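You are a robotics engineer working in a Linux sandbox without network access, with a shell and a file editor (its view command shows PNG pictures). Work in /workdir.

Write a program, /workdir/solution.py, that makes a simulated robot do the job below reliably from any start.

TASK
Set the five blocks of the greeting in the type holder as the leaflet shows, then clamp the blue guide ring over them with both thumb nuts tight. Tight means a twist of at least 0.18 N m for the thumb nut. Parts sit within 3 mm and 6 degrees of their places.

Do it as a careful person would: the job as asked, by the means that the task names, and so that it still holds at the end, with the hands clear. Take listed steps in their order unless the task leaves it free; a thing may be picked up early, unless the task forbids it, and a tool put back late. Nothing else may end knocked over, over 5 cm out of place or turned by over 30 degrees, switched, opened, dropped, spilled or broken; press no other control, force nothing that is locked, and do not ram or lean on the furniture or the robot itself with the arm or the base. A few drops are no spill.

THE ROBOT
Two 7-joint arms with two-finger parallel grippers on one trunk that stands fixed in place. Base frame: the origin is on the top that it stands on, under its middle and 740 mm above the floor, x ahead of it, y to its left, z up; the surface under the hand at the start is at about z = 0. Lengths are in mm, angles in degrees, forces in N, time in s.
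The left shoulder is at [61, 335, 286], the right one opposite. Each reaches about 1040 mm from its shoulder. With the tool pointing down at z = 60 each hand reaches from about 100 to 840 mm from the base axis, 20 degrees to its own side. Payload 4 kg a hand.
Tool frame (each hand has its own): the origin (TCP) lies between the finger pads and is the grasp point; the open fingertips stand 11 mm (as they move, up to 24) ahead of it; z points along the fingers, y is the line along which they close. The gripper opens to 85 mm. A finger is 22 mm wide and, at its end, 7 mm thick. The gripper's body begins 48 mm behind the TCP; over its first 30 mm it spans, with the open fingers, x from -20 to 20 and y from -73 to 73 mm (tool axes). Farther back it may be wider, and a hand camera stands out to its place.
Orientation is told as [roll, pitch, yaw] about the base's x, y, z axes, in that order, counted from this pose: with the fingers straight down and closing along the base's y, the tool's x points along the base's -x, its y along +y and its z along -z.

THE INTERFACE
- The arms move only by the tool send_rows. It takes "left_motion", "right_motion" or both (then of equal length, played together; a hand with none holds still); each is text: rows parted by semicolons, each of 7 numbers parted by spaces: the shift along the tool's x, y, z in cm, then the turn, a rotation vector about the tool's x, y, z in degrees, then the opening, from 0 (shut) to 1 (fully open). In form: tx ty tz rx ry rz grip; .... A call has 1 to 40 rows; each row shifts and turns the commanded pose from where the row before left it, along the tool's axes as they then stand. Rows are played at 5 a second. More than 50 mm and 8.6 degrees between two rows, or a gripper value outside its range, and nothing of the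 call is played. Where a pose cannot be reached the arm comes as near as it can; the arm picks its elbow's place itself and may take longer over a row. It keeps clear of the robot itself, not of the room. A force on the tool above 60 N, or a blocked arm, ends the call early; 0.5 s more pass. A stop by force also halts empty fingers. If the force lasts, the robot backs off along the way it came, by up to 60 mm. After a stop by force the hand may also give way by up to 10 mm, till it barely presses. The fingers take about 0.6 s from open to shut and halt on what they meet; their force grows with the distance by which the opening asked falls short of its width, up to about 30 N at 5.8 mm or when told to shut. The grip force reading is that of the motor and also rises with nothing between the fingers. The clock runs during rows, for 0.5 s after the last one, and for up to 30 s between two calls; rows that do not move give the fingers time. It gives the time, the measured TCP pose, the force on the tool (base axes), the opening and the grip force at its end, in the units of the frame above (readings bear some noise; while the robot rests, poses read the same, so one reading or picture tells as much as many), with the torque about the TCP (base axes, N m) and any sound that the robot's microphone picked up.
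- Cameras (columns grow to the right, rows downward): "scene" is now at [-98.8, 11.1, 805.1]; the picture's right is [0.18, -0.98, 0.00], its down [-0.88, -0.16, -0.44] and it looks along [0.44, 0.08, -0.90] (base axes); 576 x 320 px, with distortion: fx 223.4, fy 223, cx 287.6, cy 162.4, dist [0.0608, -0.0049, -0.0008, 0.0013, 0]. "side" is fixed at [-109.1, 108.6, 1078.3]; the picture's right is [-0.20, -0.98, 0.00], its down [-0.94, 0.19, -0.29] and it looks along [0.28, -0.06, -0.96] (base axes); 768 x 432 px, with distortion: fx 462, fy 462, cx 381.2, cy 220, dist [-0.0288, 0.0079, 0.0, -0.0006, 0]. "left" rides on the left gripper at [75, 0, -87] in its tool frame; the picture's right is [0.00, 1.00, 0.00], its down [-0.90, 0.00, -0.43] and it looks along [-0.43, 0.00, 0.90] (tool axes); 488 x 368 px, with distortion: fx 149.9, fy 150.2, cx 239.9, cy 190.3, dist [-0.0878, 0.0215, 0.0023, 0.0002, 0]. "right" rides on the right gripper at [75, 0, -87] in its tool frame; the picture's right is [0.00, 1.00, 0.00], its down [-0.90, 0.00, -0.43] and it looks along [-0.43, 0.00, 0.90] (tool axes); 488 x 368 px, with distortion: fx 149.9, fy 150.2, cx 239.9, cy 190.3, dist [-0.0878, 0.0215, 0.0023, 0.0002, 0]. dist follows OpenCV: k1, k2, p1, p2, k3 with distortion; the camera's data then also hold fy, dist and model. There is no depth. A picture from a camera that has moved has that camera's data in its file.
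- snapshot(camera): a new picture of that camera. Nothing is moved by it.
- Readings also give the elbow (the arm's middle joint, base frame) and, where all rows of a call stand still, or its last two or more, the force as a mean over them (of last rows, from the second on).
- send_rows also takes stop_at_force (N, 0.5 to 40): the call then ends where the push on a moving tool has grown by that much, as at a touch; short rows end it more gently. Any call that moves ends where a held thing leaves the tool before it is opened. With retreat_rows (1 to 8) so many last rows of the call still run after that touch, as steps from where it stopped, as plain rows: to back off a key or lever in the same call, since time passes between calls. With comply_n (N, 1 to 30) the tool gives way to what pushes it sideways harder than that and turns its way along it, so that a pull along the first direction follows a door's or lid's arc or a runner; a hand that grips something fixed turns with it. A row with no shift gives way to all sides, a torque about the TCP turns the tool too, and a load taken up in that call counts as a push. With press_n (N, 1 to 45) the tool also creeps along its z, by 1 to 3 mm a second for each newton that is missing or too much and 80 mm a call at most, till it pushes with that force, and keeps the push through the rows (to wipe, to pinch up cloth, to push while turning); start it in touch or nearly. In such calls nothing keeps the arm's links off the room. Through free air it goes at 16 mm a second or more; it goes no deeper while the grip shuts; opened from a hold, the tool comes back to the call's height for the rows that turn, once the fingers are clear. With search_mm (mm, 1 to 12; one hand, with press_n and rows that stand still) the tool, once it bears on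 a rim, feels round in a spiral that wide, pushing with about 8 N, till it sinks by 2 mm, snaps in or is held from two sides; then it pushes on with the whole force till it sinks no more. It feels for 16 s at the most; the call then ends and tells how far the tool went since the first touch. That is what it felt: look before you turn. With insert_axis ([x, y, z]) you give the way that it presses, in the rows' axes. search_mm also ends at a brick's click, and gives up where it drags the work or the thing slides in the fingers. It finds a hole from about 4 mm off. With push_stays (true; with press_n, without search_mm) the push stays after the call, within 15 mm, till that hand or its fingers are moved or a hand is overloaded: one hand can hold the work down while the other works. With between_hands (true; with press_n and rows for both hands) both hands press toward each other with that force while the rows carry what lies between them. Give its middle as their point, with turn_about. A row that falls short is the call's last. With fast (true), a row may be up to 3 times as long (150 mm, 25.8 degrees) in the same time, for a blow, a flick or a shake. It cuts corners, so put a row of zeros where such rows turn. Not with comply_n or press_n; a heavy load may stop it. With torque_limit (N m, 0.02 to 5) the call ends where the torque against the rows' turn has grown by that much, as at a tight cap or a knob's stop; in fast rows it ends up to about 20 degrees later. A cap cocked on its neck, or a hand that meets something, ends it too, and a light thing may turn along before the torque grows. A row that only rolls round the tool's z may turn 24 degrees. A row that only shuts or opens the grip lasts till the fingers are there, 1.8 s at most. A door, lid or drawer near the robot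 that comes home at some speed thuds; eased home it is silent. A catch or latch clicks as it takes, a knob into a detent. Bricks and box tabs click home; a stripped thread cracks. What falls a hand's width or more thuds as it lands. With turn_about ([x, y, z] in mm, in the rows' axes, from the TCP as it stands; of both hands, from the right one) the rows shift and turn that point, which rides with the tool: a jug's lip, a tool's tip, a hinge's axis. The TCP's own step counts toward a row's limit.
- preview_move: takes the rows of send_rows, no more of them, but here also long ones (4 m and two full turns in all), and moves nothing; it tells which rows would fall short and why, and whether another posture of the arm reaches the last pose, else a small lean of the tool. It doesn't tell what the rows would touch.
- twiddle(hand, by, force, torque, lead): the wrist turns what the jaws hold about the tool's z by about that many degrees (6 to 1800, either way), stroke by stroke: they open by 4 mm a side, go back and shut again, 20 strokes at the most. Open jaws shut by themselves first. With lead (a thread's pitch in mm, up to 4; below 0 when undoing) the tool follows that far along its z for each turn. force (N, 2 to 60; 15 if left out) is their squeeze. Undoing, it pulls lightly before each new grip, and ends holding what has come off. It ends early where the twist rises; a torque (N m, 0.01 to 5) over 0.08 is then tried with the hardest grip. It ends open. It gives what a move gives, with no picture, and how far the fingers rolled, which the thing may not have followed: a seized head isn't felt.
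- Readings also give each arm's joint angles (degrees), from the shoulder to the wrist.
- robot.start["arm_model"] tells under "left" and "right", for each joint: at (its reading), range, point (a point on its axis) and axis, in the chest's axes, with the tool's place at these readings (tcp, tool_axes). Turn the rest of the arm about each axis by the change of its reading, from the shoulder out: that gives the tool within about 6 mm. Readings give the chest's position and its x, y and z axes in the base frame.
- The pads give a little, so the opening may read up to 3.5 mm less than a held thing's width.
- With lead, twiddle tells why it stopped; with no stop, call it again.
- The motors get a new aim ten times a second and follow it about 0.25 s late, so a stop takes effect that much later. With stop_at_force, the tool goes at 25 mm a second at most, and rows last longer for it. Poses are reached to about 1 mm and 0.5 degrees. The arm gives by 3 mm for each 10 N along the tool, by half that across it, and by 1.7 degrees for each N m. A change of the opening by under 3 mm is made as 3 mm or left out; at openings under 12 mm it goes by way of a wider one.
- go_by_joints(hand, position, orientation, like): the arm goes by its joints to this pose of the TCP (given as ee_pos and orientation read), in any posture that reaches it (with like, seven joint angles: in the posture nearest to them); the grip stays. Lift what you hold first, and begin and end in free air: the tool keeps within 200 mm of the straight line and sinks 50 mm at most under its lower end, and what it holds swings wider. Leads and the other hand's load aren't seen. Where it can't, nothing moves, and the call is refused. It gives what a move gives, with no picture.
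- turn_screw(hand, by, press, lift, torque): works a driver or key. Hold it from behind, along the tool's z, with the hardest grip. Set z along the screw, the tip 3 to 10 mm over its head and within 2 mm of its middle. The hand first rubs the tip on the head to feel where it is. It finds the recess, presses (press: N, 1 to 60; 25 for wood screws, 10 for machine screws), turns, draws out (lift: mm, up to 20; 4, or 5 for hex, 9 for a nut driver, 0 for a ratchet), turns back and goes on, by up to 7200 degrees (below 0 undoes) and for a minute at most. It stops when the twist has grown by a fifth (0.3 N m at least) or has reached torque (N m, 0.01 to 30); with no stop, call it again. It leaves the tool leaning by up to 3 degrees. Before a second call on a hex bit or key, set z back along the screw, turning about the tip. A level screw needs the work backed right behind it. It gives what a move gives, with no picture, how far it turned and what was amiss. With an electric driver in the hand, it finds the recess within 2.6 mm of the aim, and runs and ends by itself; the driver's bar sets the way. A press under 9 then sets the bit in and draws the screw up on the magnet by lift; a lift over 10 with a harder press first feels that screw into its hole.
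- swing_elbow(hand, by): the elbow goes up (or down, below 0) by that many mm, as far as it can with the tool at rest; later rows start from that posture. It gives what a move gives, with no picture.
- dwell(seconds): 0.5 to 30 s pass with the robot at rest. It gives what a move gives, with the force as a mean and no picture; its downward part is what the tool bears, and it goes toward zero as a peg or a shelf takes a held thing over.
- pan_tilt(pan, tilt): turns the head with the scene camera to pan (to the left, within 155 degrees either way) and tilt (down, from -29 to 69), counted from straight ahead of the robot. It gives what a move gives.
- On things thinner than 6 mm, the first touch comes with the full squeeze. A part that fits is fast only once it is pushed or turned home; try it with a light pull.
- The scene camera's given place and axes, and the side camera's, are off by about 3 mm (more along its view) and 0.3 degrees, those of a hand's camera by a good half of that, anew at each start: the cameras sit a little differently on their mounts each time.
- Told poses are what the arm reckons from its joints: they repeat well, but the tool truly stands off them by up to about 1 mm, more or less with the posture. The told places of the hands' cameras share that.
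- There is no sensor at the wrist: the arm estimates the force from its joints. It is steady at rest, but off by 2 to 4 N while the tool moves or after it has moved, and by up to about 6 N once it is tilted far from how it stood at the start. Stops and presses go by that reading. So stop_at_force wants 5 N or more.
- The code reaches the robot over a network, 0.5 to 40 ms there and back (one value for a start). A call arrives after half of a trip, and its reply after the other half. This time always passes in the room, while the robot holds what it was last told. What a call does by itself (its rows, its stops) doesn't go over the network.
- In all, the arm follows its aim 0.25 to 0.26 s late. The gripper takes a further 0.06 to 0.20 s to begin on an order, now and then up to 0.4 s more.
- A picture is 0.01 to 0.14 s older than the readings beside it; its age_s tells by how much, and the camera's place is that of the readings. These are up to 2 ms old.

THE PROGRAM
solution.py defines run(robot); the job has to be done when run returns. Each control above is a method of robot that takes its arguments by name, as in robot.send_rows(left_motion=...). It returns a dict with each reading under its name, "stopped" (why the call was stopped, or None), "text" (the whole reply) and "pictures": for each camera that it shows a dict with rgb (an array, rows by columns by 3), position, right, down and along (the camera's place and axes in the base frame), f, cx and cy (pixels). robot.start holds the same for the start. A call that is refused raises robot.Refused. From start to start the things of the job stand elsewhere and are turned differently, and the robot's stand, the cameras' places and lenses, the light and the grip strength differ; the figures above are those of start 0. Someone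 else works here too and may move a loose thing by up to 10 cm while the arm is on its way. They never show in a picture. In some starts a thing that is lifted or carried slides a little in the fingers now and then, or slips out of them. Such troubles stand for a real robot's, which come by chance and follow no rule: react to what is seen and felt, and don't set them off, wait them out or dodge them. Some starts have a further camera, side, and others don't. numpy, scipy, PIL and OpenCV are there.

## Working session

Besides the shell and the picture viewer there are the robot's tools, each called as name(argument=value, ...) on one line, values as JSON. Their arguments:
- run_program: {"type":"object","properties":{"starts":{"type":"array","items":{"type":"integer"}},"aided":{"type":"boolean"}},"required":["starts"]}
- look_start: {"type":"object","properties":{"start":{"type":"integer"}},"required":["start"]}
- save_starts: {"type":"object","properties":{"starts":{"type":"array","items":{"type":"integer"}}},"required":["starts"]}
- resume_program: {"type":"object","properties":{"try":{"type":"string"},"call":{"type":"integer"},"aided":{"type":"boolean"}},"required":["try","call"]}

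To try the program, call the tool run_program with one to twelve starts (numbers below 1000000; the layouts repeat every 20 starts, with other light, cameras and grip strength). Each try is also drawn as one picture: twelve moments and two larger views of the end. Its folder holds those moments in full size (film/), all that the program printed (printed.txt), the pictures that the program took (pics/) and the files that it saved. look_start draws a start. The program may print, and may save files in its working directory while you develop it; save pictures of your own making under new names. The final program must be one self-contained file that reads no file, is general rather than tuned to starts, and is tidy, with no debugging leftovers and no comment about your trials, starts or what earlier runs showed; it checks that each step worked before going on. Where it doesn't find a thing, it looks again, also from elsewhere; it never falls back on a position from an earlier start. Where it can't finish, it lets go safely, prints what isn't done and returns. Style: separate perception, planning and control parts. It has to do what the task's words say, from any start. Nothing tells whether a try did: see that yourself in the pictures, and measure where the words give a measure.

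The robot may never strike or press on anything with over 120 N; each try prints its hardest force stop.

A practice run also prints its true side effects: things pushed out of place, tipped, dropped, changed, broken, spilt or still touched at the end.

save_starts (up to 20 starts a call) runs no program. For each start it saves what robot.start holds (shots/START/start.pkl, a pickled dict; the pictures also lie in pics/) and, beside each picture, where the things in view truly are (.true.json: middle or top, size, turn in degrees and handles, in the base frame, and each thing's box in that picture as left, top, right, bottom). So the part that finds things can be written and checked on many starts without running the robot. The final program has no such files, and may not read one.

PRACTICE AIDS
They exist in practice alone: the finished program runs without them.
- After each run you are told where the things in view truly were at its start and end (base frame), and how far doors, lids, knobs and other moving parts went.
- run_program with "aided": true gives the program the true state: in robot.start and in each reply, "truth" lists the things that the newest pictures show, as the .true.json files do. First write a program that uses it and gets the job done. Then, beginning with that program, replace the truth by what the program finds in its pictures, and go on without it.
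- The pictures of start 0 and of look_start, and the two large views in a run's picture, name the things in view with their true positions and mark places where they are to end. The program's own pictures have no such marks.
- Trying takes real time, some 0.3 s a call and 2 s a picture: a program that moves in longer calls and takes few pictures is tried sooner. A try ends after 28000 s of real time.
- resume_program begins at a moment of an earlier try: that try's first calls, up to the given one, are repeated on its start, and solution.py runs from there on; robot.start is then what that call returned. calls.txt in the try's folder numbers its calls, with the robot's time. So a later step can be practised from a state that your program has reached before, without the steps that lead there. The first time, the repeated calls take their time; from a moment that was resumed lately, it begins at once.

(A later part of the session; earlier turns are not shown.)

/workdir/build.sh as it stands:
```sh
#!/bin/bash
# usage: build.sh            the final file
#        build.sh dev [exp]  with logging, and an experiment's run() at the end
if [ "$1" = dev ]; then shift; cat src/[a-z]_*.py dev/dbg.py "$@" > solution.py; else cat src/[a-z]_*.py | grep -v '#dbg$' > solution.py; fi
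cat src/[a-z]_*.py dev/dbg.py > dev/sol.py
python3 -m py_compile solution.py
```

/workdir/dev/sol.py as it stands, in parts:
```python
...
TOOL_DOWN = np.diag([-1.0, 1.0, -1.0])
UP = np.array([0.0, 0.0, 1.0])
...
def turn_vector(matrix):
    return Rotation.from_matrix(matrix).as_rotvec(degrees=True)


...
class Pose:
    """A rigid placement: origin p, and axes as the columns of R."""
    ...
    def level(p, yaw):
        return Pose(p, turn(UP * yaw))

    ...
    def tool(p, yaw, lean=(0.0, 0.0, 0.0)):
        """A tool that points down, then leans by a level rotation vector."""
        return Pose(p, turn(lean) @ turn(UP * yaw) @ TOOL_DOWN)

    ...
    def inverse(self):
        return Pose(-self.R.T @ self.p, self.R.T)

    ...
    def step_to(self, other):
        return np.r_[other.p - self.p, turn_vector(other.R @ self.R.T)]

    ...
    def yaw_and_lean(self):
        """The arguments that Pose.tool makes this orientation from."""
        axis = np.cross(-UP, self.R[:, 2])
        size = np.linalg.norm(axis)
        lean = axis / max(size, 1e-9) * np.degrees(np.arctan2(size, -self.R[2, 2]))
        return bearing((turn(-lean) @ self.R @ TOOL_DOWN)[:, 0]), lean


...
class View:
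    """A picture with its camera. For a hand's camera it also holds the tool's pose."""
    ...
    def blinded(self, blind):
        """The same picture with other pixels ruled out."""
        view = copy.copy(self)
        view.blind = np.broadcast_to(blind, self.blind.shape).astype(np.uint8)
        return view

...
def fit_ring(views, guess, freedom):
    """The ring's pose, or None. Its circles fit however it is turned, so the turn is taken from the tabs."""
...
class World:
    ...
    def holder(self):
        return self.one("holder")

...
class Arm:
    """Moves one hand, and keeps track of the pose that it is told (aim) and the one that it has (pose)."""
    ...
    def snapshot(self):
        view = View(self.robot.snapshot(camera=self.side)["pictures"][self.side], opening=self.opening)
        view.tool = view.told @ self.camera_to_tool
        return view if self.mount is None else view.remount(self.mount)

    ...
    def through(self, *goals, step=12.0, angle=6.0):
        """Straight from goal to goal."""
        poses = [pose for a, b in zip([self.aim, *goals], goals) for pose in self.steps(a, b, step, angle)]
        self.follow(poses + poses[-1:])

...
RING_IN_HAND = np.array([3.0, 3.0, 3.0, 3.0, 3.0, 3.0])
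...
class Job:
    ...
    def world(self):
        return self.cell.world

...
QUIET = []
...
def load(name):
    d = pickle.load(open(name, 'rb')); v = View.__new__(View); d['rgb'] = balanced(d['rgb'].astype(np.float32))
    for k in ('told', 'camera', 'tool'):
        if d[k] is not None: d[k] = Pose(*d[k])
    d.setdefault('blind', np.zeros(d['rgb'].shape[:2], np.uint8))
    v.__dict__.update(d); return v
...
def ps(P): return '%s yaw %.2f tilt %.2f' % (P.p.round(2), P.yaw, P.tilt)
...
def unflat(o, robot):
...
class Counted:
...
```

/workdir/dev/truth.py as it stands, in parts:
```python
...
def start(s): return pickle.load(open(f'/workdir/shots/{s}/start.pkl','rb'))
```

resume_program(try="022_start24", call=379, aided=true)

```text
start 24: the program ran to its end; ended at 529 s after 9 calls; force stops 0; side effects: none; picture: runs/023_start24/film.png
truly, at the start (base frame, mm): type holder middle [333.0, 446.0, 22.0], turned 140.0 degrees; have type block middle [654.0, 484.0, 12.0], turned -163.0 degrees; shortest type block middle [402.0, 284.0, 12.0], turned -138.0 degrees; day type block middle [505.0, 568.0, 12.0], turned 29.0 degrees; heart type block middle [629.0, 524.0, 12.0], turned 62.0 degrees; lovely type block middle [461.0, 354.0, 12.0], turned -4.0 degrees; guide ring middle [272.0, 202.0, 15.0], turned -165.0 degrees; thumb nut middle [255.0, 389.0, 8.0], turned -75.0 degrees; thumb nut middle [237.0, 62.0, 8.0], turned 5.0 degrees; leaflet middle [556.0, 153.0, 133.0], turned -132.0 degrees; ring rest middle [272.0, 202.0, 6.0], turned -165.0 degrees
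truly, at the end (base frame, mm): type holder middle [333.0, 446.0, 22.0], turned 140.0 degrees; have type block middle [317.0, 440.0, 18.0], turned 140.0 degrees; shortest type block middle [338.0, 423.0, 18.0], turned 140.0 degrees; day type block middle [334.0, 464.0, 18.0], turned 140.0 degrees; heart type block middle [355.0, 447.0, 18.0], turned 140.0 degrees; lovely type block middle [333.0, 446.0, 18.0], turned 140.0 degrees; guide ring middle [334.0, 447.0, 38.0], turned 141.0 degrees; thumb nut middle [255.0, 389.0, 8.0], turned -75.0 degrees; thumb nut middle [237.0, 62.0, 8.0], turned 5.0 degrees; ring rest middle [273.0, 202.0, 6.0], turned -166.0 degrees; leaflet middle [556.0, 153.0, 133.0], turned -132.0 degrees
.26  0.58] tool [ -1.13 -39.51  56.97] F [2.6 1.8 1. ]
   [382] {'name': 'heart type block', 'centre': [355.0, 447.0, 18.0], 'size': [23.0, 14.0, 23.0], 'yaw': 140.0, 'tilt': 0, 'foot_top_z': [6.0, 29.0]}
   [382] {'name': 'guide ring', 'centre': [334.0, 447.0, 38.0], 'size': [148.0, 90.0, 6.0], 'yaw': 141.0, 'tilt': 10, 'foot_top_z': [21.0, 56.0]}
   [383] t: 526.2
left_ee_pos: [360.6, 475.5, 56.7]
left_orientation: [-1.7, -0.4, 136.9]
left_wrist_force: [-5.4, -1.5, 2.0]
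left_torque: [0.1, -0.56, -0.02]
left_grip_width: 11.3
left_gripper_force: 33.3
left_joint angles: [-32.4, 29.3, -9.7, 127.7, 15.1, 22.7, 53.2]
left_elbow: [230.1, 444.0, 653.0]
right_ee_pos: [336.7, -62.6, 469.8]
right_orientation: [0.2, 0.0, -16.0]
right_wrist_force: [-0.6, -0.9, 1.1]
right_torque: [0.13, -0.04, 0.04]
right_grip_width: 85.0
right_gripper_force: 0.1
right_joint angles: [45.4, 10.9, 2.2, 64.3, -0.6, 104.7, 120.6]
right_elbow: [120.1, -277.0, 699.0]
left joints a
   [384] view [362. 476.  57.]
   [384] ring fit [334.81 448.15  41.62] yaw 140.41 tilt 9.69 0.97 78 24 16 16.0
   [384] circled 1.6 ring [ 0.69 -1.45 41.89  5.19  8.18  0.11] tool [ -1.44 -38.99  56.97] F [3.2 4.6 2. ]
   [384] {'name': 'heart type block', 'centre': [355.0, 447.0, 18.0], 'size': [23.0, 14.0, 23.0], 'yaw': 140.0, 'tilt': 0, 'foot_top_z': [6.0, 29.0]}
   [384] {'name': 'guide ring', 'centre': [333.0, 447.0, 38.0], 'size': [148.0, 90.0, 6.0], 'yaw': 141.0, 'tilt': 10, 'foot_top_z': [21.0, 56.0]}
   [386] view [362. 477.  56.]
   [386] ring fit [334.77 448.41  41.51] yaw 140.66 tilt 9.75 0.97 90 23 16 16.0
   [386] opened ring [ 0.89 -1.62 41.79  5.32  8.16  0.36] tool [ -1.15 -39.79  56.07] F [ 2.6  2.3 -0.1]
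   [386] {'name': 'heart type block', 'centre': [355.0, 447.0, 18.0], 'size': [23.0, 14.0, 23.0], 'yaw': 140.0, 'tilt': 0, 'foot_top_z': [6.0, 29.0]}
   [386] {'name': 'guide ring', 'centre': [334.0, 447.0, 38.0], 'size': [148.0, 90.0, 6.0], 'yaw': 141.0, 'tilt': 10, 'foot_top_z': [21.0, 56.0]}
   [388] view [361. 477.  86.]
   [388] ring fit [334.69 448.4   41.41] yaw 140.57 tilt 9.48 0.9 94 27 16 16.0
   [388] up ring [ 0.94 -1.57 41.68  5.34  7.82  0.28] tool [ -1.18 -39.29  85.97] F [ 2.1  1.8 -1.8]
   [388] {'name': 'heart type block', 'centre': [355.0, 447.0, 18.0], 'size': [23.0, 14.0, 23.0], 'yaw': 140.0, 'tilt': 0, 'foot_top_z': [6.0, 29.0]}
   [388] {'name': 'guide ring', 'centre': [334.0, 447.0, 38.0], 'size': [148.0, 90.0, 6.0], 'yaw': 141.0, 'tilt': 10, 'foot_top_z': [21.0, 56.0]}
```

```bash
cd /workdir; cat src/b_view.py
```

```text
# ======================================================================================
# Perception: pictures, and fitting the edges of a known shape to them
# ======================================================================================

TABLE_COLOUR = np.array([72.0, 100.0, 107.0], np.float32)


def balanced(rgb):
    """The picture with its colours scaled so that the table has its usual colour."""
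    smooth = cv2.GaussianBlur(rgb, (0, 0), 2.0)[::3, ::3].reshape(-1, 3)
    red, green, blue = smooth.T
    table = smooth[(green - red > 0.085 * (green + red + 20)) & (blue < 1.35 * green) & (blue > 0.8 * green)]
    return rgb * (TABLE_COLOUR / np.median(table, 0)) if len(table) > 200 else rgb


class View:
    """A picture with its camera. For a hand's camera it also holds the tool's pose."""

    def __init__(self, picture, tool=None, opening=None):
        self.rgb = balanced(np.asarray(picture["rgb"], np.float32))
        self.told = Pose(picture["position"], np.array([picture[k] for k in ("right", "down", "along")]).T)
        self.camera = self.told
        self.focal = np.array([picture["f"], picture.get("fy", picture["f"])], float)
        self.middle = np.array([picture["cx"], picture["cy"]], float)
        self.dist = np.array(picture.get("dist", np.zeros(5)), float)
        self.tool, self.opening = tool, opening
        self.blind = np.zeros(self.rgb.shape[:2], np.uint8)

    @cached_property
    def masks(self):
        red, green, blue = np.moveaxis(cv2.GaussianBlur(self.rgb, (0, 0), 0.8), -1, 0)
        greenish = green - red > 0.065 * (green + red + 20)
        deep_blue = (blue > 1.28 * green + 3) & (blue > 1.5 * red + 8)
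        warm = red - blue > 0.05 * (red + blue + 20)
        grey = ~greenish & ~deep_blue & ~warm
        masks = {"table": greenish & (blue < 1.26 * green) & (blue > red), "blue": deep_blue, "warm": warm,
                 "brass": (red - blue > 0.36 * (red + blue + 20)) & (green > 0.62 * red),
                 "paper": grey & (green > 105), "dark": grey & (green < 115),
                 "print": ndimage.binary_dilation(warm | deep_blue, iterations=2)}
        return {name: mask.astype(np.float32) for name, mask in masks.items()}

    def mask_at(self, name, points):
        """How much of a colour the picture shows at these points; none outside the picture."""
        pixels = self.project(points)
        shown = ndimage.map_coordinates(self.masks[name], [pixels[..., 1], pixels[..., 0]], order=1)
        return shown * self.within(pixels, 0)

    def remount(self, mount):
        """Apply a correction of the camera's place on the hand (shift and turn in the tool's axes)."""
        self.camera = self.told.nudged(np.r_[self.tool.R @ mount[:3], self.tool.R @ mount[3:]])
        return self

    def project(self, points):
        q = (np.asarray(points, float) - self.camera.p) @ self.camera.R
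        depth = np.maximum(q[..., 2], 1e-3)
        x, y = q[..., 0] / depth, q[..., 1] / depth
        k1, k2, p1, p2, k3 = self.dist
        r = np.minimum(x * x + y * y, 6.0)
        gain = 1 + r * (k1 + r * (k2 + r * k3))
        bent = [x * gain + 2 * p1 * x * y + p2 * (r + 2 * x * x), y * gain + p1 * (r + 2 * y * y) + 2 * p2 * x * y]
        return np.stack(bent, -1) * self.focal + self.middle

    def rays(self, pixels):
        pixels = np.asarray(pixels, float)
        flat = ((pixels - self.middle) / self.focal).reshape(-1, 1, 2)
        xy = cv2.undistortPointsIter(flat, np.eye(3), self.dist, None, None, (cv2.TERM_CRITERIA_COUNT, 20, 0))
        xy = xy.reshape(pixels.shape)
        return np.concatenate([xy, np.ones_like(xy[..., :1])], -1) @ self.camera.R.T

    def on_level(self, pixels, z):
        rays = self.rays(pixels)
        return self.camera.p + rays * ((z - self.camera.p[2]) / np.minimum(rays[..., 2:], -1e-6))

    def sample(self, pixels):
        pixels = np.asarray(pixels, np.float32)
        return cv2.remap(self.rgb, pixels[..., 0], pixels[..., 1], cv2.INTER_CUBIC, borderMode=cv2.BORDER_REPLICATE)

    def within(self, pixels, border=2):
        size = np.array(self.rgb.shape[1::-1]) - 1
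        return np.all((pixels >= border) & (pixels <= size - border), -1)

    def shadow(self, hulls):
        """The pixels that the convex hulls of some point sets cover."""
        mask = np.zeros_like(self.blind)
        for points in hulls:
            if np.all((points - self.camera.p) @ self.camera.R[:, 2] > 10):
                cv2.fillConvexPoly(mask, cv2.convexHull(np.round(self.project(points)).astype(np.int32)), 1)
        return mask

    def hide(self, hulls):
        """Mark what a held thing keeps the camera from seeing."""
        self.blind = cv2.dilate(self.shadow(hulls), np.ones((7, 7), np.uint8))

    def blinded(self, blind):
        """The same picture with other pixels ruled out."""
        view = copy.copy(self)
        view.blind = np.broadcast_to(blind, self.blind.shape).astype(np.uint8)
        return view

    def sees(self, points, margin=2.0):
        """Which points lie in the picture and are not hidden by the camera's own gripper or its load."""
        points = np.asarray(points, float)
        pixels = self.project(points)
        seen = self.within(pixels) & (ndimage.map_coordinates(self.blind, [pixels[..., 1], pixels[..., 0]], order=0) == 0)
        if self.tool is not None:
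            seen &= ~self.behind_gripper(points, margin)
        return seen

    def behind_gripper(self, points, margin):
        to_tool = self.tool.inverse()
        eye, local = to_tool(self.camera.p), to_tool(points)
        hidden = np.zeros(local.shape[:-1], bool)
        for low, high in gripper_boxes(self.opening):
            hidden |= crosses_box(eye, local, low - margin, high + margin)
        return hidden


def gripper_boxes(opening):
    """Boxes in the tool's frame that hold the fingers, their links and the gripper's body."""
    half, tip = opening / 2, finger_reach(opening)
    boxes = [([-38, -45, -150], [38, 45, -72]), ([-20, -40, -72], [20, 40, -46])]
    for low, high in (([-11, half, tip - 38], [11, half + 7.5, tip]),
                      ([-14, half + 1, tip - 52], [14, half + 30, tip - 36]),
                      ([-20, min(half, 12), -80], [20, max(half + 31, 52), tip - 48])):
        boxes += [(low, high), ([low[0], -high[1], low[2]], [high[0], -low[1], high[2]])]
    return [(np.array(low, float), np.array(high, float)) for low, high in boxes]


def crosses_box(eye, points, low, high):
    """Whether the lines from the eye to the points pass through an axis-parallel box."""
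    way = points - eye
    way = np.where(np.abs(way) < 1e-9, 1e-9, way)
    a, b = (low - eye) / way, (high - eye) / way
    enter, leave = np.minimum(a, b).max(-1), np.maximum(a, b).min(-1)
    return (enter < leave) & (enter < 1) & (leave > 0)


@dataclass
class Edges:
    """Points on a shape's level edges with their outward normals, and the mix of red, green and
    blue that is higher inside the edge than outside."""
    points: np.ndarray
    normals: np.ndarray
    mix: np.ndarray

    @staticmethod
    def line(a, b, normal, mix, spacing=3.0):
        count = max(2, int(np.linalg.norm(np.subtract(b, a)) / spacing) + 1)
        return Edges(np.linspace(a, b, count), np.tile(np.array(normal, float), (count, 1)), np.tile(mix, (count, 1)))

    @staticmethod
    def circle(centre, radius, mix, spacing=2.5):
        """A negative radius makes a hole."""
        count = max(12, int(2 * np.pi * abs(radius) / spacing))
        out = np.array([heading(a) for a in np.arange(count) * 360.0 / count])
        return Edges(centre + abs(radius) * out, np.sign(radius) * out, np.tile(mix, (count, 1)))

    @staticmethod
    def rectangle(length, width, z, mix, corner, spacing=3.0):
        a, b = length / 2, width / 2
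        sides = []
        for s in (1, -1):
            sides.append(Edges.line((corner - a, s * b, z), (a - corner, s * b, z), (0, s, 0), mix, spacing))
            sides.append(Edges.line((s * a, corner - b, z), (s * a, b - corner, z), (s, 0, 0), mix, spacing))
        return Edges.join(sides)

    @staticmethod
    def join(parts):
        return Edges(*(np.vstack([getattr(e, k) for e in parts]) for k in ("points", "normals", "mix")))

    def only(self, keep):
        return Edges(self.points[keep], self.normals[keep], self.mix[keep])

    def facing(self, eye):
        """Tangent of the angle at which the eye looks onto the wall under each edge point."""
        sight = eye - self.points
        return (sight * self.normals).sum(1) / np.maximum(sight[:, 2], 1.0)


@dataclass
class EdgeHits:
    """Where the points of a shape's edges were found in a view."""
    view: View
    points: np.ndarray
    pixels: np.ndarray
    normals: np.ndarray
    weights: np.ndarray
    sought: int

    def misses(self, pose):
        return ((self.view.project(pose(self.points)) - self.pixels) * self.normals).sum(1)


def find_edges(view, shape, pose, reach):
    """Search up to `reach` pixels across each visible edge point for the strongest fitting step."""
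    edges = shape(pose.inverse()(view.camera.p))
    edges = edges.only(view.sees(pose(edges.points)))
    if len(edges.points) == 0:
        return EdgeHits(view, edges.points, np.zeros((0, 2)), np.zeros((0, 2)), np.zeros(0), 0)
    at = view.project(pose(edges.points))
    along = view.project(pose(edges.points + 0.1 * np.cross(UP, edges.normals))) - at
    along /= np.linalg.norm(along, axis=1, keepdims=True) + 1e-12
    across = along[:, ::-1] * [1, -1]
    outward = view.project(pose(edges.points + 0.1 * edges.normals)) - at
    across *= np.sign((across * outward).sum(1, keepdims=True))
    step, pad = 0.25, 8
    offsets = np.arange(-round(reach / step) - pad, round(reach / step) + pad + 1) * step
    line = at[:, None] + across[:, None] * offsets[:, None]
    colour = np.mean([view.sample(line + k * along[:, None]) for k in (-1, 0, 1)], 0)
    profile = np.einsum("nkc,nc->nk", colour, edges.mix)
    fall = -ndimage.gaussian_filter1d(profile, 0.55 / step, axis=1, order=1)[:, pad:-pad] / step
    offsets = offsets[pad:-pad]
    peak = np.argmax(fall * (1 - 0.4 * (offsets / reach) ** 2), 1)
    rows = np.arange(len(peak))
    for _ in range(3):
        peak = np.clip(peak, 1, len(offsets) - 2)
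        before, here, after = (fall[rows, peak + k] for k in (-1, 0, 1))
        peak = peak + (after > here) - (before > here)
    peak = np.clip(peak, 1, len(offsets) - 2)
    before, here, after = (fall[rows, peak + k] for k in (-1, 0, 1))
    good = (here >= before) & (here >= after) & (here > 2.5)
    offset = offsets[peak] + step * 0.5 * (after - before) / np.maximum(2 * here - before - after, 1e-6)
    pixels = at + across * offset[:, None]
    return EdgeHits(view, edges.points[good], pixels[good], across[good], np.minimum(here[good] / 8, 1), len(at))


def solve(residuals, size, steps=4):
    """Robust Gauss-Newton from zero. `residuals` gives (data, prior) in units of their scatter."""
    x = np.zeros(size)
    for _ in range(steps):
        data, prior = residuals(x)
        now = np.r_[data, prior]
        slopes = np.array([np.r_[residuals(x + 0.01 * e)] - now for e in np.eye(size)]).T / 0.01
        weight = np.r_[1 / np.sqrt(1 + (data / 1.5) ** 2), np.ones(len(prior))]
        x = x - np.linalg.lstsq(slopes * weight[:, None], now * weight, rcond=None)[0]
    return x


ON_TABLE = np.array([30.0, 30.0, 0.3, 0.05, 0.05, 30.0])     # how freely a fit may shift and turn a thing
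EDGE_SCATTER = 0.3                                            # pixels


@dataclass
class Fit:
    pose: Pose
    share: float        # of the visible edge points, those that lie where the pose puts them
    count: int
    spread: float       # of those points across their main direction, in mm

    @property
    def is_sure(self):
        return self.share > 0.6 and self.count > 50 and self.spread > 20


def fit_edges(views, shape, pose, freedom=ON_TABLE, reaches=(6, 3, 1.5, 1.5)):
    start = pose
    for reach in reaches:
        hits = [find_edges(view, shape, pose, reach) for view in views]
        scatter = max(EDGE_SCATTER, reach / 5)

        def residuals(x):
            moved = pose.nudged(x)
            return np.concatenate([h.misses(moved) * h.weights for h in hits]) / scatter, start.step_to(moved) / freedom

        pose = pose.nudged(solve(residuals, 6))
    close = np.vstack([h.points[np.abs(h.misses(pose)) < 0.7] for h in hits])
    spread = np.sqrt(max(np.linalg.eigvalsh(np.cov(close[:, :2].T))[0], 0.0)) if len(close) > 3 else 0.0
    return Fit(pose, len(close) / max(1, sum(h.sought for h in hits)), len(close), spread)


def fit_mount(views, shape, pose):
    """Find how the camera really sits on the hand, from views of one thing with the hand turned differently."""
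    mount, start = np.zeros(6), pose
    mount_freedom = np.array([2.0, 2.0, 2.0, 0.15, 0.15, 0.05])
    for reach in (6, 3, 1.5, 1.5):
        hits = [find_edges(view.remount(mount), shape, pose, reach) for view in views]
        scatter = max(EDGE_SCATTER, reach / 5)

        def residuals(x):
            moved = pose.nudged(x[:6])
            for view in views:
                view.remount(mount + x[6:])
            return (np.concatenate([h.misses(moved) * h.weights for h in hits]) / scatter,
                    np.r_[start.step_to(moved) / ON_TABLE, (mount + x[6:]) / mount_freedom])

        x = solve(residuals, 12)
        pose, mount = pose.nudged(x[:6]), mount + x[6:]
    for view in views:
        view.remount(mount)
    return mount, fit_edges(views, shape, pose, reaches=(1.5,))


NOT_TEAL = np.array([1.0, -0.8, -0.2])
BRIGHT = np.array([0.34, 0.33, 0.33])
BLUE = np.array([-0.3, -0.7, 1.0])
PAPER = np.array([1.0, -0.4, 0.0])
PLATE_POINTS = np.array([(x, y, PLATE_TOP) for x in (-65, -35, 0, 35, 65) for y in (-33, 33)], float)
RING_POINTS = np.array([(RING_OUTER + RING_INNER) / 2 * heading(a) for a in range(0, 360, 30)])
TAB_POINTS = np.array([(s * x, y, 0) for s in (1, -1) for x in (50, 56, 62, 68) for y in (-11, -7, 7, 11)], float)


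def holder_shape(eye, ringed=False):
    """The plate's outline as it stands against the table, and the collars unless the ring hides them."""
    top, foot = (Edges.rectangle(*PLATE, z, NOT_TEAL, 9.0) for z in (PLATE_TOP, 0.0))
    rim = Edges.join([top.only(top.facing(eye) < 0.02), foot.only(foot.facing(eye) > (0.1 if ringed else np.inf))])

    def sight_at(z):
        return rim.points + (eye - rim.points) * ((z - rim.points[:, 2]) / (eye[2] - rim.points[:, 2]))[:, None]

    hidden = np.zeros(len(rim.points), bool)
    for z in (COLLAR_TOP, COLLAR_TOP + RING_THICK, STUD_TOP) if ringed else (COLLAR_TOP,):
        x, y, _ = np.abs(sight_at(z)).T
        hidden |= np.hypot(x - STUD_X, y) < COLLAR_RADIUS + 3.5
        if ringed and z < STUD_TOP:
            hidden |= (np.hypot(x, y) < RING_OUTER + 3) | ((x < TAB_END + 3) & (y < TAB_WIDTH / 2 + 3))
    collars = [Edges.circle(np.array([x, 0.0, COLLAR_TOP]), COLLAR_RADIUS, BRIGHT, 2.0) for x in (STUD_X, -STUD_X)]
    return Edges.join([rim.only(~hidden)] + ([] if ringed else collars))


def ring_shape(eye):
    """The ring's origin is in its upper face."""
    outer = Edges.circle(np.zeros(3), RING_OUTER, BLUE)
    parts = [outer.only(np.abs(outer.points[:, 1]) > TAB_WIDTH / 2 + 3), Edges.circle(np.zeros(3), -RING_INNER, BLUE)]
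    for s in (1, -1):
        parts.append(Edges.line((s * TAB_END, -8, 0), (s * TAB_END, 8, 0), (s, 0, 0), BLUE, 2.0))
        for y in (TAB_WIDTH / 2, -TAB_WIDTH / 2):
            parts.append(Edges.line((s * 47, y, 0), (s * 68, y, 0), (0, np.sign(y), 0), BLUE, 2.0))
    edges = Edges.join(parts)
    holes = [Edges.circle(np.array([s * STUD_X, 0.0, 0.0]), -HOLE_RADIUS, BLUE, 1.3) for s in (1, -1)]
    return Edges.join([edges.only(edges.facing(eye) < 0.02)] + holes)


def fit_ring(views, guess, freedom):
    """The ring's pose, or None. Its circles fit however it is turned, so the turn is taken from the tabs."""
    def tabs_shown(pose):
        return np.concatenate([view.mask_at("blue", pose(TAB_POINTS))[view.sees(pose(TAB_POINTS))] for view in views])

    pose = fit_edges(views, ring_shape, guess, freedom, (10, 6, 3)).pose
    turned = [pose @ Pose.level((0, 0, 0), yaw) for yaw in sorted(range(-90, 90, 3), key=abs)]
    fit = fit_edges(views, ring_shape, max(turned, key=lambda p: np.sum(tabs_shown(p) - 0.5)), freedom)
    tabs = tabs_shown(fit.pose)
    note("ring fit", ps(fit.pose), round(fit.share, 2), fit.count, round(fit.spread), len(tabs), tabs.sum().round(1))  #dbg
    return fit.pose if fit.is_sure and fit.share > 0.72 and len(tabs) > 7 and tabs.mean() > 0.8 else None
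```

```bash
cd /workdir; cat src/d_scene.py; head -20 runs/023_start24/printed.txt | cut -c1-220
```

```text
# ======================================================================================
# Perception: finding things on the table
# ======================================================================================

LEAFLET_WIDTH, LEAFLET_HEIGHT, LEAFLET_LEAN, LEAFLET_DEPTH = 420.0, 265.0, 0.5, 193.0
MAP_LOW, MAP_HIGH = np.array([-120.0, -800.0]), np.array([950.0, 850.0])


def table_map(step):
    """Points of a grid over the table, by x and y."""
    xs, ys = (np.arange(low, high, step) for low, high in zip(MAP_LOW, MAP_HIGH))
    return np.stack([*np.meshgrid(xs, ys, indexing="ij"), np.zeros((len(xs), len(ys)))], -1)


def box_kernel(boxes, yaw, step):
    """A filter over the table map that takes the mean over turned boxes (x from, x to, y from, y to)."""
    reach = int(max(np.hypot(max(-b[0], b[1]), max(-b[2], b[3])) for b in boxes) / step) + 1
    grid = np.stack([*np.meshgrid(*[np.arange(-reach, reach + 1) * step] * 2, indexing="ij")], -1)
    x, y = np.moveaxis(grid @ turn(UP * yaw)[:2, :2], -1, 0)
    inside = sum((x >= b[0]) & (x <= b[1]) & (y >= b[2]) & (y <= b[3]) for b in boxes)
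    return (inside / inside.sum()).astype(np.float32)


def best_places(score_at, yaws, grid, count):
    """The highest peaks of a score over the table map and a list of turns."""
    scores = np.array([score_at(yaw) for yaw in yaws])
    best, which = scores.max(0), scores.argmax(0)
    peaks = np.argwhere(best == ndimage.maximum_filter(best, 7))
    peaks = sorted(map(tuple, peaks), key=lambda at: -best[at])[:count]
    return [(Pose.level(grid[at], yaws[which[at]]), float(best[at])) for at in peaks]


def leaflet_points(xs, heights):
    """Points on the leaflet's face. Its origin is the middle of its foot, and its y points to the wall."""
    return np.array([(x, z * LEAFLET_LEAN, z) for x in xs for z in heights])


def leaflet_score(views, pose):
    """High where the table is seen all round the leaflet's face but never through it, and the face is printed paper."""
    half = LEAFLET_WIDTH / 2
    along = np.linspace(6 - half, half - 6, 22)
    face = np.vstack([leaflet_points(along, (7, 14, 60, 110, 160, 240)), leaflet_points(along[[0, -1]], range(20, 160, 12))])
    foot = np.array([(x, -y, 0) for x in along for y in (5, 12)])
    beside = leaflet_points((-half - 6, -half - 16, half + 6, half + 16), (5, 20, 35, 50, 65, 80))

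    def table_at(points):
        return np.max([view.mask_at("table", pose(points)) for view in views], 0).mean()

    def printed(view):
        paper, ink = (view.mask_at(name, pose(face)).mean() for name in ("paper", "print"))
        return min(paper / 0.3, ink / 0.1, 1.0)

    return table_at(foot) + 0.5 * table_at(beside) - 3 * table_at(face) + 0.7 * max(map(printed, views))


def find_leaflet(views):
    """The leaflet's pose, or None."""
    step, half = 8.0, LEAFLET_WIDTH / 2
    grid = table_map(step)
    table = np.max([view.mask_at("table", grid) for view in views], 0)
    ahead = (grid[..., 0] > 200) & (np.linalg.norm(grid, axis=-1) < 850)

    def score_at(yaw):
        front, back, ends = (cv2.filter2D(table, -1, box_kernel(boxes, yaw, step)) for boxes in (
            [(-half, half, -24, 0)], [(-half, half, 0, 50)], [(-half - 40, -half, 0, 30), (half, half + 40, 0, 30)]))
        return (front + 0.4 * ends - 2 * back) * ahead * (grid @ heading(yaw + 90) > 0)

    found = []
    for pose, _ in best_places(score_at, np.arange(-170.0, -8.0, 3.0), grid, 8):
        score = leaflet_score(views, pose)
        for size in (16, 8, 8, 4, 4, 2, 2):
            for move in (*np.eye(3), *-np.eye(3)):
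                tried = pose @ Pose.level((2 * size * move[0], size * move[1], 0), size * move[2] / 4)
                new = leaflet_score(views, tried)
                if new > score:
                    pose, score = tried, new
        found.append((score, pose))
    score, pose = max(found, key=lambda f: f[0])
    return pose if score > 1.45 else None


def guess_holder(view):
    """Rough poses of dark plates of the holder's size with table round them, the likeliest first."""
    step, (a, b) = 6.0, np.array(PLATE) / 2
    grid = table_map(step) + UP * PLATE_TOP * 0.7
    table, grey = view.mask_at("table", grid), view.mask_at("dark", grid)

    def score_at(yaw):
        inside = cv2.filter2D(grey - table, -1, box_kernel([(-a, a, -b, b)], yaw, step))
        rim = [(-a, a, b, b + 18), (-a, a, -b - 18, -b), (a, a + 18, -b, b), (-a - 18, -a, -b, b)]
        return inside + cv2.filter2D(table - grey, -1, box_kernel(rim, yaw, step))

    return [(pose.shifted(-UP * pose.p[2]), score) for pose, score in best_places(score_at, np.arange(0.0, 180.0, 6.0), grid, 2) if score > 1.0]


@dataclass
class Island:
    """A patch of one colour in a picture."""
    pixels: np.ndarray
    places: np.ndarray      # of its pixels, on a level plane
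    area: float             # mm^2
    shore: float            # share of the pixels round it that show the table
    whole: bool             # neither cut by the picture's border nor by the gripper

    @property
    def centre(self):
        return self.places.mean(0)

    @property
    def radius(self):
        return float(np.linalg.norm(self.places - self.centre, axis=1).max())


def islands(view, colour, z, known=()):
    """The patches of a colour, apart from what lies within the hulls of the known point sets."""
    labels, _ = ndimage.label(view.masks[colour] * (1 - (view.shadow(known) | view.blind)), np.ones((3, 3)))
    found = []
    for number, (rows, columns) in enumerate(ndimage.find_objects(labels), 1):
        window = tuple(slice(max(s.start - 5, 0), s.stop + 5) for s in (rows, columns))
        own = labels[window] == number
        if not 3 <= own.sum() <= 20000:
            continue
        corner = np.array([window[1].start, window[0].start])
        pixels = np.argwhere(own)[:, ::-1] + corner
        if view.rays(pixels)[:, 2].max() > -0.35:
            continue
        places = view.on_level(pixels, z)
        steps = view.on_level(pixels.mean(0) + np.array([[0, 0], [1, 0], [0, 1]]), z)
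        area = len(pixels) * abs(np.cross(steps[1] - steps[0], steps[2] - steps[0])[2])
        distance = ndimage.distance_transform_edt(~ndimage.binary_fill_holes(own))
        shore = view.masks["table"][window][(distance > 2) & (distance <= 4)]
        found.append(Island(pixels, places, area, float(shore.mean()) if shore.size else 0.0, bool(view.sees(places, 0.0).all())))
    return found


def guess_ring(view, z):
    """Rough poses of blue patches of the ring's size."""
    poses = []
    for island in islands(view, "blue", z):
        if island.area > 2200 and 55 < island.radius < 110 and island.shore > 0.2:
            spread = island.places[:, :2] - island.centre[:2]
            poses.append(Pose.level(island.centre, bearing(np.linalg.svd(spread, full_matrices=False)[2][0])))
    return poses


def small_things(view, known=()):
    """Patches of wood or brass that are of a block's or a nut's size and stand on the table."""
    return [island for island in islands(view, "warm", 12.0, known)
            if 70 < island.area < 4500 and island.radius < 70 and island.shore > 0.3]


   [380] view [362. 476.  57.]
   [380] ring fit [335.12 448.13  41.63] yaw 140.80 tilt 10.48 0.99 79 24 16 16.0
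   [380] stuck ring [ 0.43 -1.64 41.9   6.27  8.39  0.41] tool [ -1.25 -39.36  56.47] F [2.4 1.1 1.7]
   [380] {'name': 'heart type block', 'centre': [355.0, 447.0, 18.0], 'size': [23.0, 14.0, 23.0], 'yaw': 140.0, 'tilt': 0, 'foot_top_z': [6.0, 29.0]}
   [380] {'name': 'guide ring', 'centre': [334.0, 447.0, 38.0], 'size': [148.0, 90.0, 6.0], 'yaw': 141.0, 'tilt': 10, 'foot_top_z': [20.0, 57.0]}
   [381] t: 522.1
left_ee_pos: [360.7, 476.1, 56.7]
left_orientation: [-1.8, -0.4, 137.1]
left_wrist_force: [-3.2, 0.3, 1.0]
left_torque: [0.07, -0.52, 0.12]
left_grip_width: 11.3
left_gripper_force: 33.0
left_joint angles: [-32.3, 29.2, -9.5, 127.8, 15.1, 22.5, 53.1]
left_elbow: [230.1, 444.0, 653.0]
right_ee_pos: [336.7, -62.5, 469.8]
right_orientation: [0.2, 0.0, -16.0]
right_wrist_force: [-0.4, -0.9, 1.2]
right_torque: [0.14, -0.02, 0.05]
right_grip_width: 85.0
right_gripper_force: 0.1
```

```bash
cd /workdir; cat > dev/t30.py <<'E'
from sol import *
QUIET.append(1)
d='runs/022_start24'
for a,b,H,g in ((372,376,(334.31,446.88,0.37,139.76),(310.84,472.25,60.61)),(309,312,(334.24,446.83,0.3,139.79),(309.86,471.51,60.6)),(513,518,(333.91,446.8,0.32,139.92),(310.97,471.16,60.37))):
    va,vb=load(f'{d}/v{a}.pkl'),load(f'{d}/v{b}.pkl')
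    Hp=Pose.level(H[:3],H[3])
    ra=fit_ring([va.blinded(0)],Pose.level(g,H[3]),RING_IN_HAND)
    hold=va.tool.inverse()@ra
    goal=(Hp@Pose(UP*53.5))@hold.inverse()
    print('hold',ps(hold),'goal->tool',goal.step_to(vb.tool).round(2))
    rb=fit_ring([vb.blinded(0)],vb.tool@hold,RING_IN_HAND)
    print(ps(ra),ps(rb), Pose().step_to(Hp.inverse()@rb).round(2), va.tool.yaw_and_lean(), vb.tool.yaw_and_lean())
E
python3 dev/t30.py; grep -n "mount" runs/022_start24/printed.txt
```

```text
hold [ 0.58 39.52 19.37] yaw 177.21 tilt 178.29 goal->tool [ 0.95  0.81 -0.66  0.33  0.02  0.  ]
[310.81 472.25  60.59] yaw 139.77 tilt 0.99 [334.95 447.73  53.13] yaw 139.70 tilt 1.38 [ 0.05 -1.06 52.76 -0.78 -1.06 -0.06] (136.9776814664403, array([ 0.54, -0.5 ,  0.  ])) (136.9683922222332, array([ 1.8 , -0.84,  0.  ]))
hold [ 0.36 39.68 19.06] yaw 177.81 tilt 179.03 goal->tool [ 0.99  0.67 -0.39 -0.01 -0.27  0.18]
[309.85 471.5   60.62] yaw 139.88 tilt 0.70 [335.32 447.38  53.45] yaw 139.73 tilt 0.73 [-0.48 -1.12 53.15 -0.33 -0.64 -0.06] (137.6869088166221, array([ 0.02, -0.54,  0.  ])) (137.77942883820043, array([ 0.69, -0.97,  0.  ]))
hold [ 0.3  39.73 20.25] yaw 178.09 tilt 178.82 goal->tool [ 0.59  1.03 -0.82  0.19  0.17  0.06]
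[310.97 471.16  60.41] yaw 139.78 tilt 0.90 [334.41 447.81  53.22] yaw 140.04 tilt 1.19 [ 0.27 -1.09 52.9  -0.25 -0.32  0.13] (137.86764675131798, array([ 0.03,  0.07, -0.  ])) (138.0590169085247, array([ 0.29, -0.66,  0.  ]))
16:   [19] mount [ 0.25  1.59 -0.89 -0.13 -0.02 -0.01] [334.15 446.7   -0.05] yaw 139.88 tilt 0.02 0.95 571
```

```bash
cd /workdir; cat > dev/t30.py <<'E'
from sol import *
QUIET.append(1)
job=unflat(pickle.load(open('runs/022_start24/cp360.pkl','rb')),type('R',(),{'Refused':Exception}))
H=job.world.holder.pose; print(ps(H))
for n in (380,382,384,386,388):
    v=load(f'runs/023_start24/v{n}.pkl'); print(n,H.inverse()(v.tool.p).round(2), v.tool.p.round(2), Rotation.from_matrix(v.tool.R@TOOL_DOWN).as_euler('xyz',degrees=True).round(2))
print(ps(job.cell.arms['left'].camera_to_tool))
E
python3 dev/t30.py; grep -n "tool \[" runs/023_start24/printed.txt | cut -c1-200; grep -n "left_ee_pos\|left_orientation" runs/023_start24/printed.txt
```

```text
[334.41 446.59  -0.27] yaw 139.92 tilt 0.01
380 [ -1.52 -40.33  56.91] [361.53 476.48  56.64] [ -1.47  -0.34 137.03]
382 [ -1.31 -40.65  57.58] [361.58 476.86  57.31] [ -1.85  -0.53 137.06]
384 [ -1.64 -40.19  57.67] [361.53 476.3   57.4 ] [ -1.68  -0.53 136.93]
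386 [ -1.37 -40.77  56.57] [361.7  476.91  56.3 ] [ -1.72  -0.45 137.1 ]
388 [ -1.22 -40.19  86.46] [361.21 476.56  86.18] [ -1.73  -0.44 137.14]
[ -0.62  29.83 111.23] yaw -90.01 tilt 25.43
3:   [380] stuck ring [ 0.43 -1.64 41.9   6.27  8.39  0.41] tool [ -1.25 -39.36  56.47] F [2.4 1.1 1.7]
26:   [382] circled 0.8 ring [ 0.82 -1.91 41.84  5.47  8.26  0.58] tool [ -1.13 -39.51  56.97] F [2.6 1.8 1. ]
49:   [384] circled 1.6 ring [ 0.69 -1.45 41.89  5.19  8.18  0.11] tool [ -1.44 -38.99  56.97] F [3.2 4.6 2. ]
54:   [386] opened ring [ 0.89 -1.62 41.79  5.32  8.16  0.36] tool [ -1.15 -39.79  56.07] F [ 2.6  2.3 -0.1]
59:   [388] up ring [ 0.94 -1.57 41.68  5.34  7.82  0.28] tool [ -1.18 -39.29  85.97] F [ 2.1  1.8 -1.8]
7:left_ee_pos: [360.7, 476.1, 56.7]
8:left_orientation: [-1.8, -0.4, 137.1]
30:left_ee_pos: [360.6, 475.5, 56.7]
31:left_orientation: [-1.7, -0.4, 136.9]
```

```bash
cd /workdir; cat > dev/t30.py <<'E'
from sol import *
for n in range(20):
    s=pickle.load(open(f'shots/{n}/start.pkl','rb'))
    out=[]
    for side in ('left','right'):
        pose=Pose(s[side+'_ee_pos'],Rotation.from_euler('xyz',s[side+'_orientation'],degrees=True).as_matrix()@TOOL_DOWN)
        c=pose.inverse()@View(s['pictures'][side]).told
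        out+= [c.p.round(2), turn_vector(c.R).round(2), np.array(s[side+'_orientation'])]
    print(n,*out)
print({k:v for k,v in s['pictures']['left'].items() if k!='rgb'})
E
python3 dev/t30.py; ls runs/023_start24/pics | tail -5; cat runs/023_start24/pics/$(ls runs/023_start24/pics | grep json | tail -1)
```

```text
0 [ 75.   -0.2 -87.8] [-20.07 -19.99  88.36] [0. 0. 0.] [ 75.7   -0.05 -87.6 ] [-20.09 -20.03  88.29] [0.1 0.  0. ]
1 [ 74.55   0.5  -88.23] [-19.95 -19.96  88.38] [ 0.  -0.1  0. ] [ 74.65  -0.62 -87.47] [-19.98 -19.95  88.35] [ 0.2  0.1 -0.1]
2 [ 74.2    0.21 -88.1 ] [-20.08 -19.93  88.44] [-0.1  0.   0.2] [ 74.85  -0.6  -87.53] [-20.03 -19.94  88.42] [ 0.  -0.1  0. ]
3 [ 76.4   0.  -87.8] [-19.99 -19.89  88.43] [0. 0. 0.] [ 74.9   0.6 -87.6] [-19.99 -19.89  88.45] [0. 0. 0.]
4 [ 74.3    0.43 -88.3 ] [-19.84 -19.99  88.32] [0.  0.  0.1] [ 74.7   -0.45 -87.4 ] [-19.91 -20.04  88.3 ] [0.1 0.  0. ]
5 [ 75.55   0.27 -87.83] [-19.96 -20.    88.36] [ 0.  -0.1 -0.1] [ 75.15   0.25 -87.63] [-19.97 -20.06  88.41] [-0.1 -0.1  0. ]
6 [ 75.2   -0.53 -88.1 ] [-19.9  -20.01  88.41] [ 0.   0.  -0.1] [ 75.8    0.27 -87.5 ] [-19.93 -19.99  88.49] [ 0.   0.  -0.1]
7 [ 75.35   0.52 -88.07] [-19.9  -19.94  88.37] [ 0.1  0.1 -0.1] [ 74.8    0.23 -87.6 ] [-19.89 -20.    88.42] [0.  0.  0.1]
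8 [ 75.55  -0.5  -87.93] [-19.99 -19.92  88.32] [ 0.  -0.1  0. ] [ 75.55   0.12 -87.43] [-19.99 -19.94  88.31] [ 0.1 -0.1 -0.1]
9 [ 74.5   0.2 -88.4] [-19.94 -19.99  88.4 ] [0. 0. 0.] [ 74.4   -0.38 -87.3 ] [-19.98 -19.92  88.36] [-0.1  0.  -0.1]
10 [ 74.94  -0.78 -88.53] [-19.9  -19.98  88.37] [ 0.1 -0.1 -0.1] [ 75.85   0.25 -87.67] [-19.97 -20.03  88.43] [0.1 0.1 0. ]
11 [ 75.8   0.1 -88.2] [-20.04 -20.01  88.39] [0. 0. 0.] [ 75.    0.7 -87.4] [-20.02 -19.98  88.39] [0. 0. 0.]
12 [ 75.45   0.38 -88.13] [-19.9  -19.99  88.44] [-0.1 -0.1  0.1] [ 74.8    0.35 -87.5 ] [-19.9  -20.01  88.39] [0.1 0.  0. ]
13 [ 74.65  -0.5  -87.83] [-20.   -19.93  88.36] [ 0.  -0.1  0. ] [ 75.25  -0.17 -87.63] [-19.99 -19.97  88.39] [ 0.  -0.1  0.1]
14 [ 75.75   0.05 -88.53] [-19.9  -19.87  88.32] [-0.1 -0.1  0. ] [ 75.6    0.78 -87.2 ] [-19.96 -19.93  88.36] [-0.1  0.   0.1]
15 [ 75.25  -0.6  -88.23] [-19.88 -19.91  88.41] [ 0.  -0.1  0. ] [ 76.    0.1 -87.5] [-19.94 -19.99  88.41] [0. 0. 0.]
16 [ 75.45  -0.1  -88.03] [-19.91 -19.87  88.42] [ 0.  -0.1  0. ] [ 74.95   0.4  -87.33] [-19.96 -19.92  88.45] [ 0.  -0.1  0. ]
17 [ 74.4   0.1 -88.1] [-19.94 -19.83  88.42] [0. 0. 0.] [ 74.95  -0.6  -87.53] [-19.98 -19.85  88.39] [ 0.  -0.1  0. ]
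18 [ 74.8  -0.5 -87.8] [-20.04 -20.07  88.41] [0. 0. 0.] [ 75.4   -0.39 -87.3 ] [-20.1  -20.04  88.42] [-0.1  0.   0.2]
19 [ 75.    0.4 -88. ] [-19.99 -19.91  88.38] [0. 0. 0.] [ 74.5    0.16 -87.4 ] [-19.98 -19.86  88.42] [0.  0.  0.2]
{'position': array([392.4, 568.2, 342.9]), 'right': array([-0.,  1.,  0.]), 'down': array([ 0.9 , -0.  ,  0.43]), 'along': array([ 0.43,  0.  , -0.9 ]), 'f': 149.9, 'cx': 239.9, 'cy': 190.3, 'fy': 150.2, 'dist': array([-0.09,  0.02,  0.  ,  0.  ,  0.  ]), 'model': 'radial', 'age_s': 0.022}
429_left.png
431_left.json
431_left.png
433_left.json
433_left.png
{"position": [414.2, 422.9, 173.2], "right": [-0.6802, -0.7324, -0.0301], "down": [-0.6682, 0.6028, 0.436], "along": [-0.301, 0.3167, -0.8994], "f": 149.9, "cx": 239.9, "cy": 190.3, "fy": 150.2, "dist": [-0.0878, 0.0215, 0.0023, 0.0002, 0], "model": "radial", "age_s": 0.035}
```

```bash
cd /workdir; cat > dev/e41.py <<'E'
def run(robot):
    robot = Counted(robot)
    side = 'left'
    arm = Arm(robot, side)
    NOM = np.array([75.0, 0, -87.0])
    def probe(tag):
        r = robot.snapshot(camera=side)
        told = View(r['pictures'][side]).told
        e = told.p - arm.pose(NOM)
        c = arm.pose.inverse() @ told
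        print(tag, arm.pose.p.round(1), 'yaw %.0f' % arm.pose.yaw_and_lean()[0], 'e base', e.round(2), 'e tool', (c.p - NOM).round(2), 'R', turn_vector(c.R).round(2), 'aim-pose', (arm.aim.p - arm.pose.p).round(2), r.get(side + '_ee_pos'))
    probe('start')
    for p, yaw, lean in (((350, 430, 200), 0, 0), ((350, 430, 130), 90, 0), ((350, 430, 130), 170, 0), ((350, 430, 130), 0, 0), ((350, 430, 130), -90, 0),
                         ((550, 500, 130), -90, 0), ((550, 500, 130), 60, 0), ((250, 600, 130), 60, 0), ((250, 600, 130), 60, 30), ((250, 600, 300), 60, 0)):
        arm.through(Pose.tool(p, yaw, (lean, 0, 0)), step=30, angle=7)
        probe('')
E
./build.sh dev dev/e41.py
```

```text
(no output)
```

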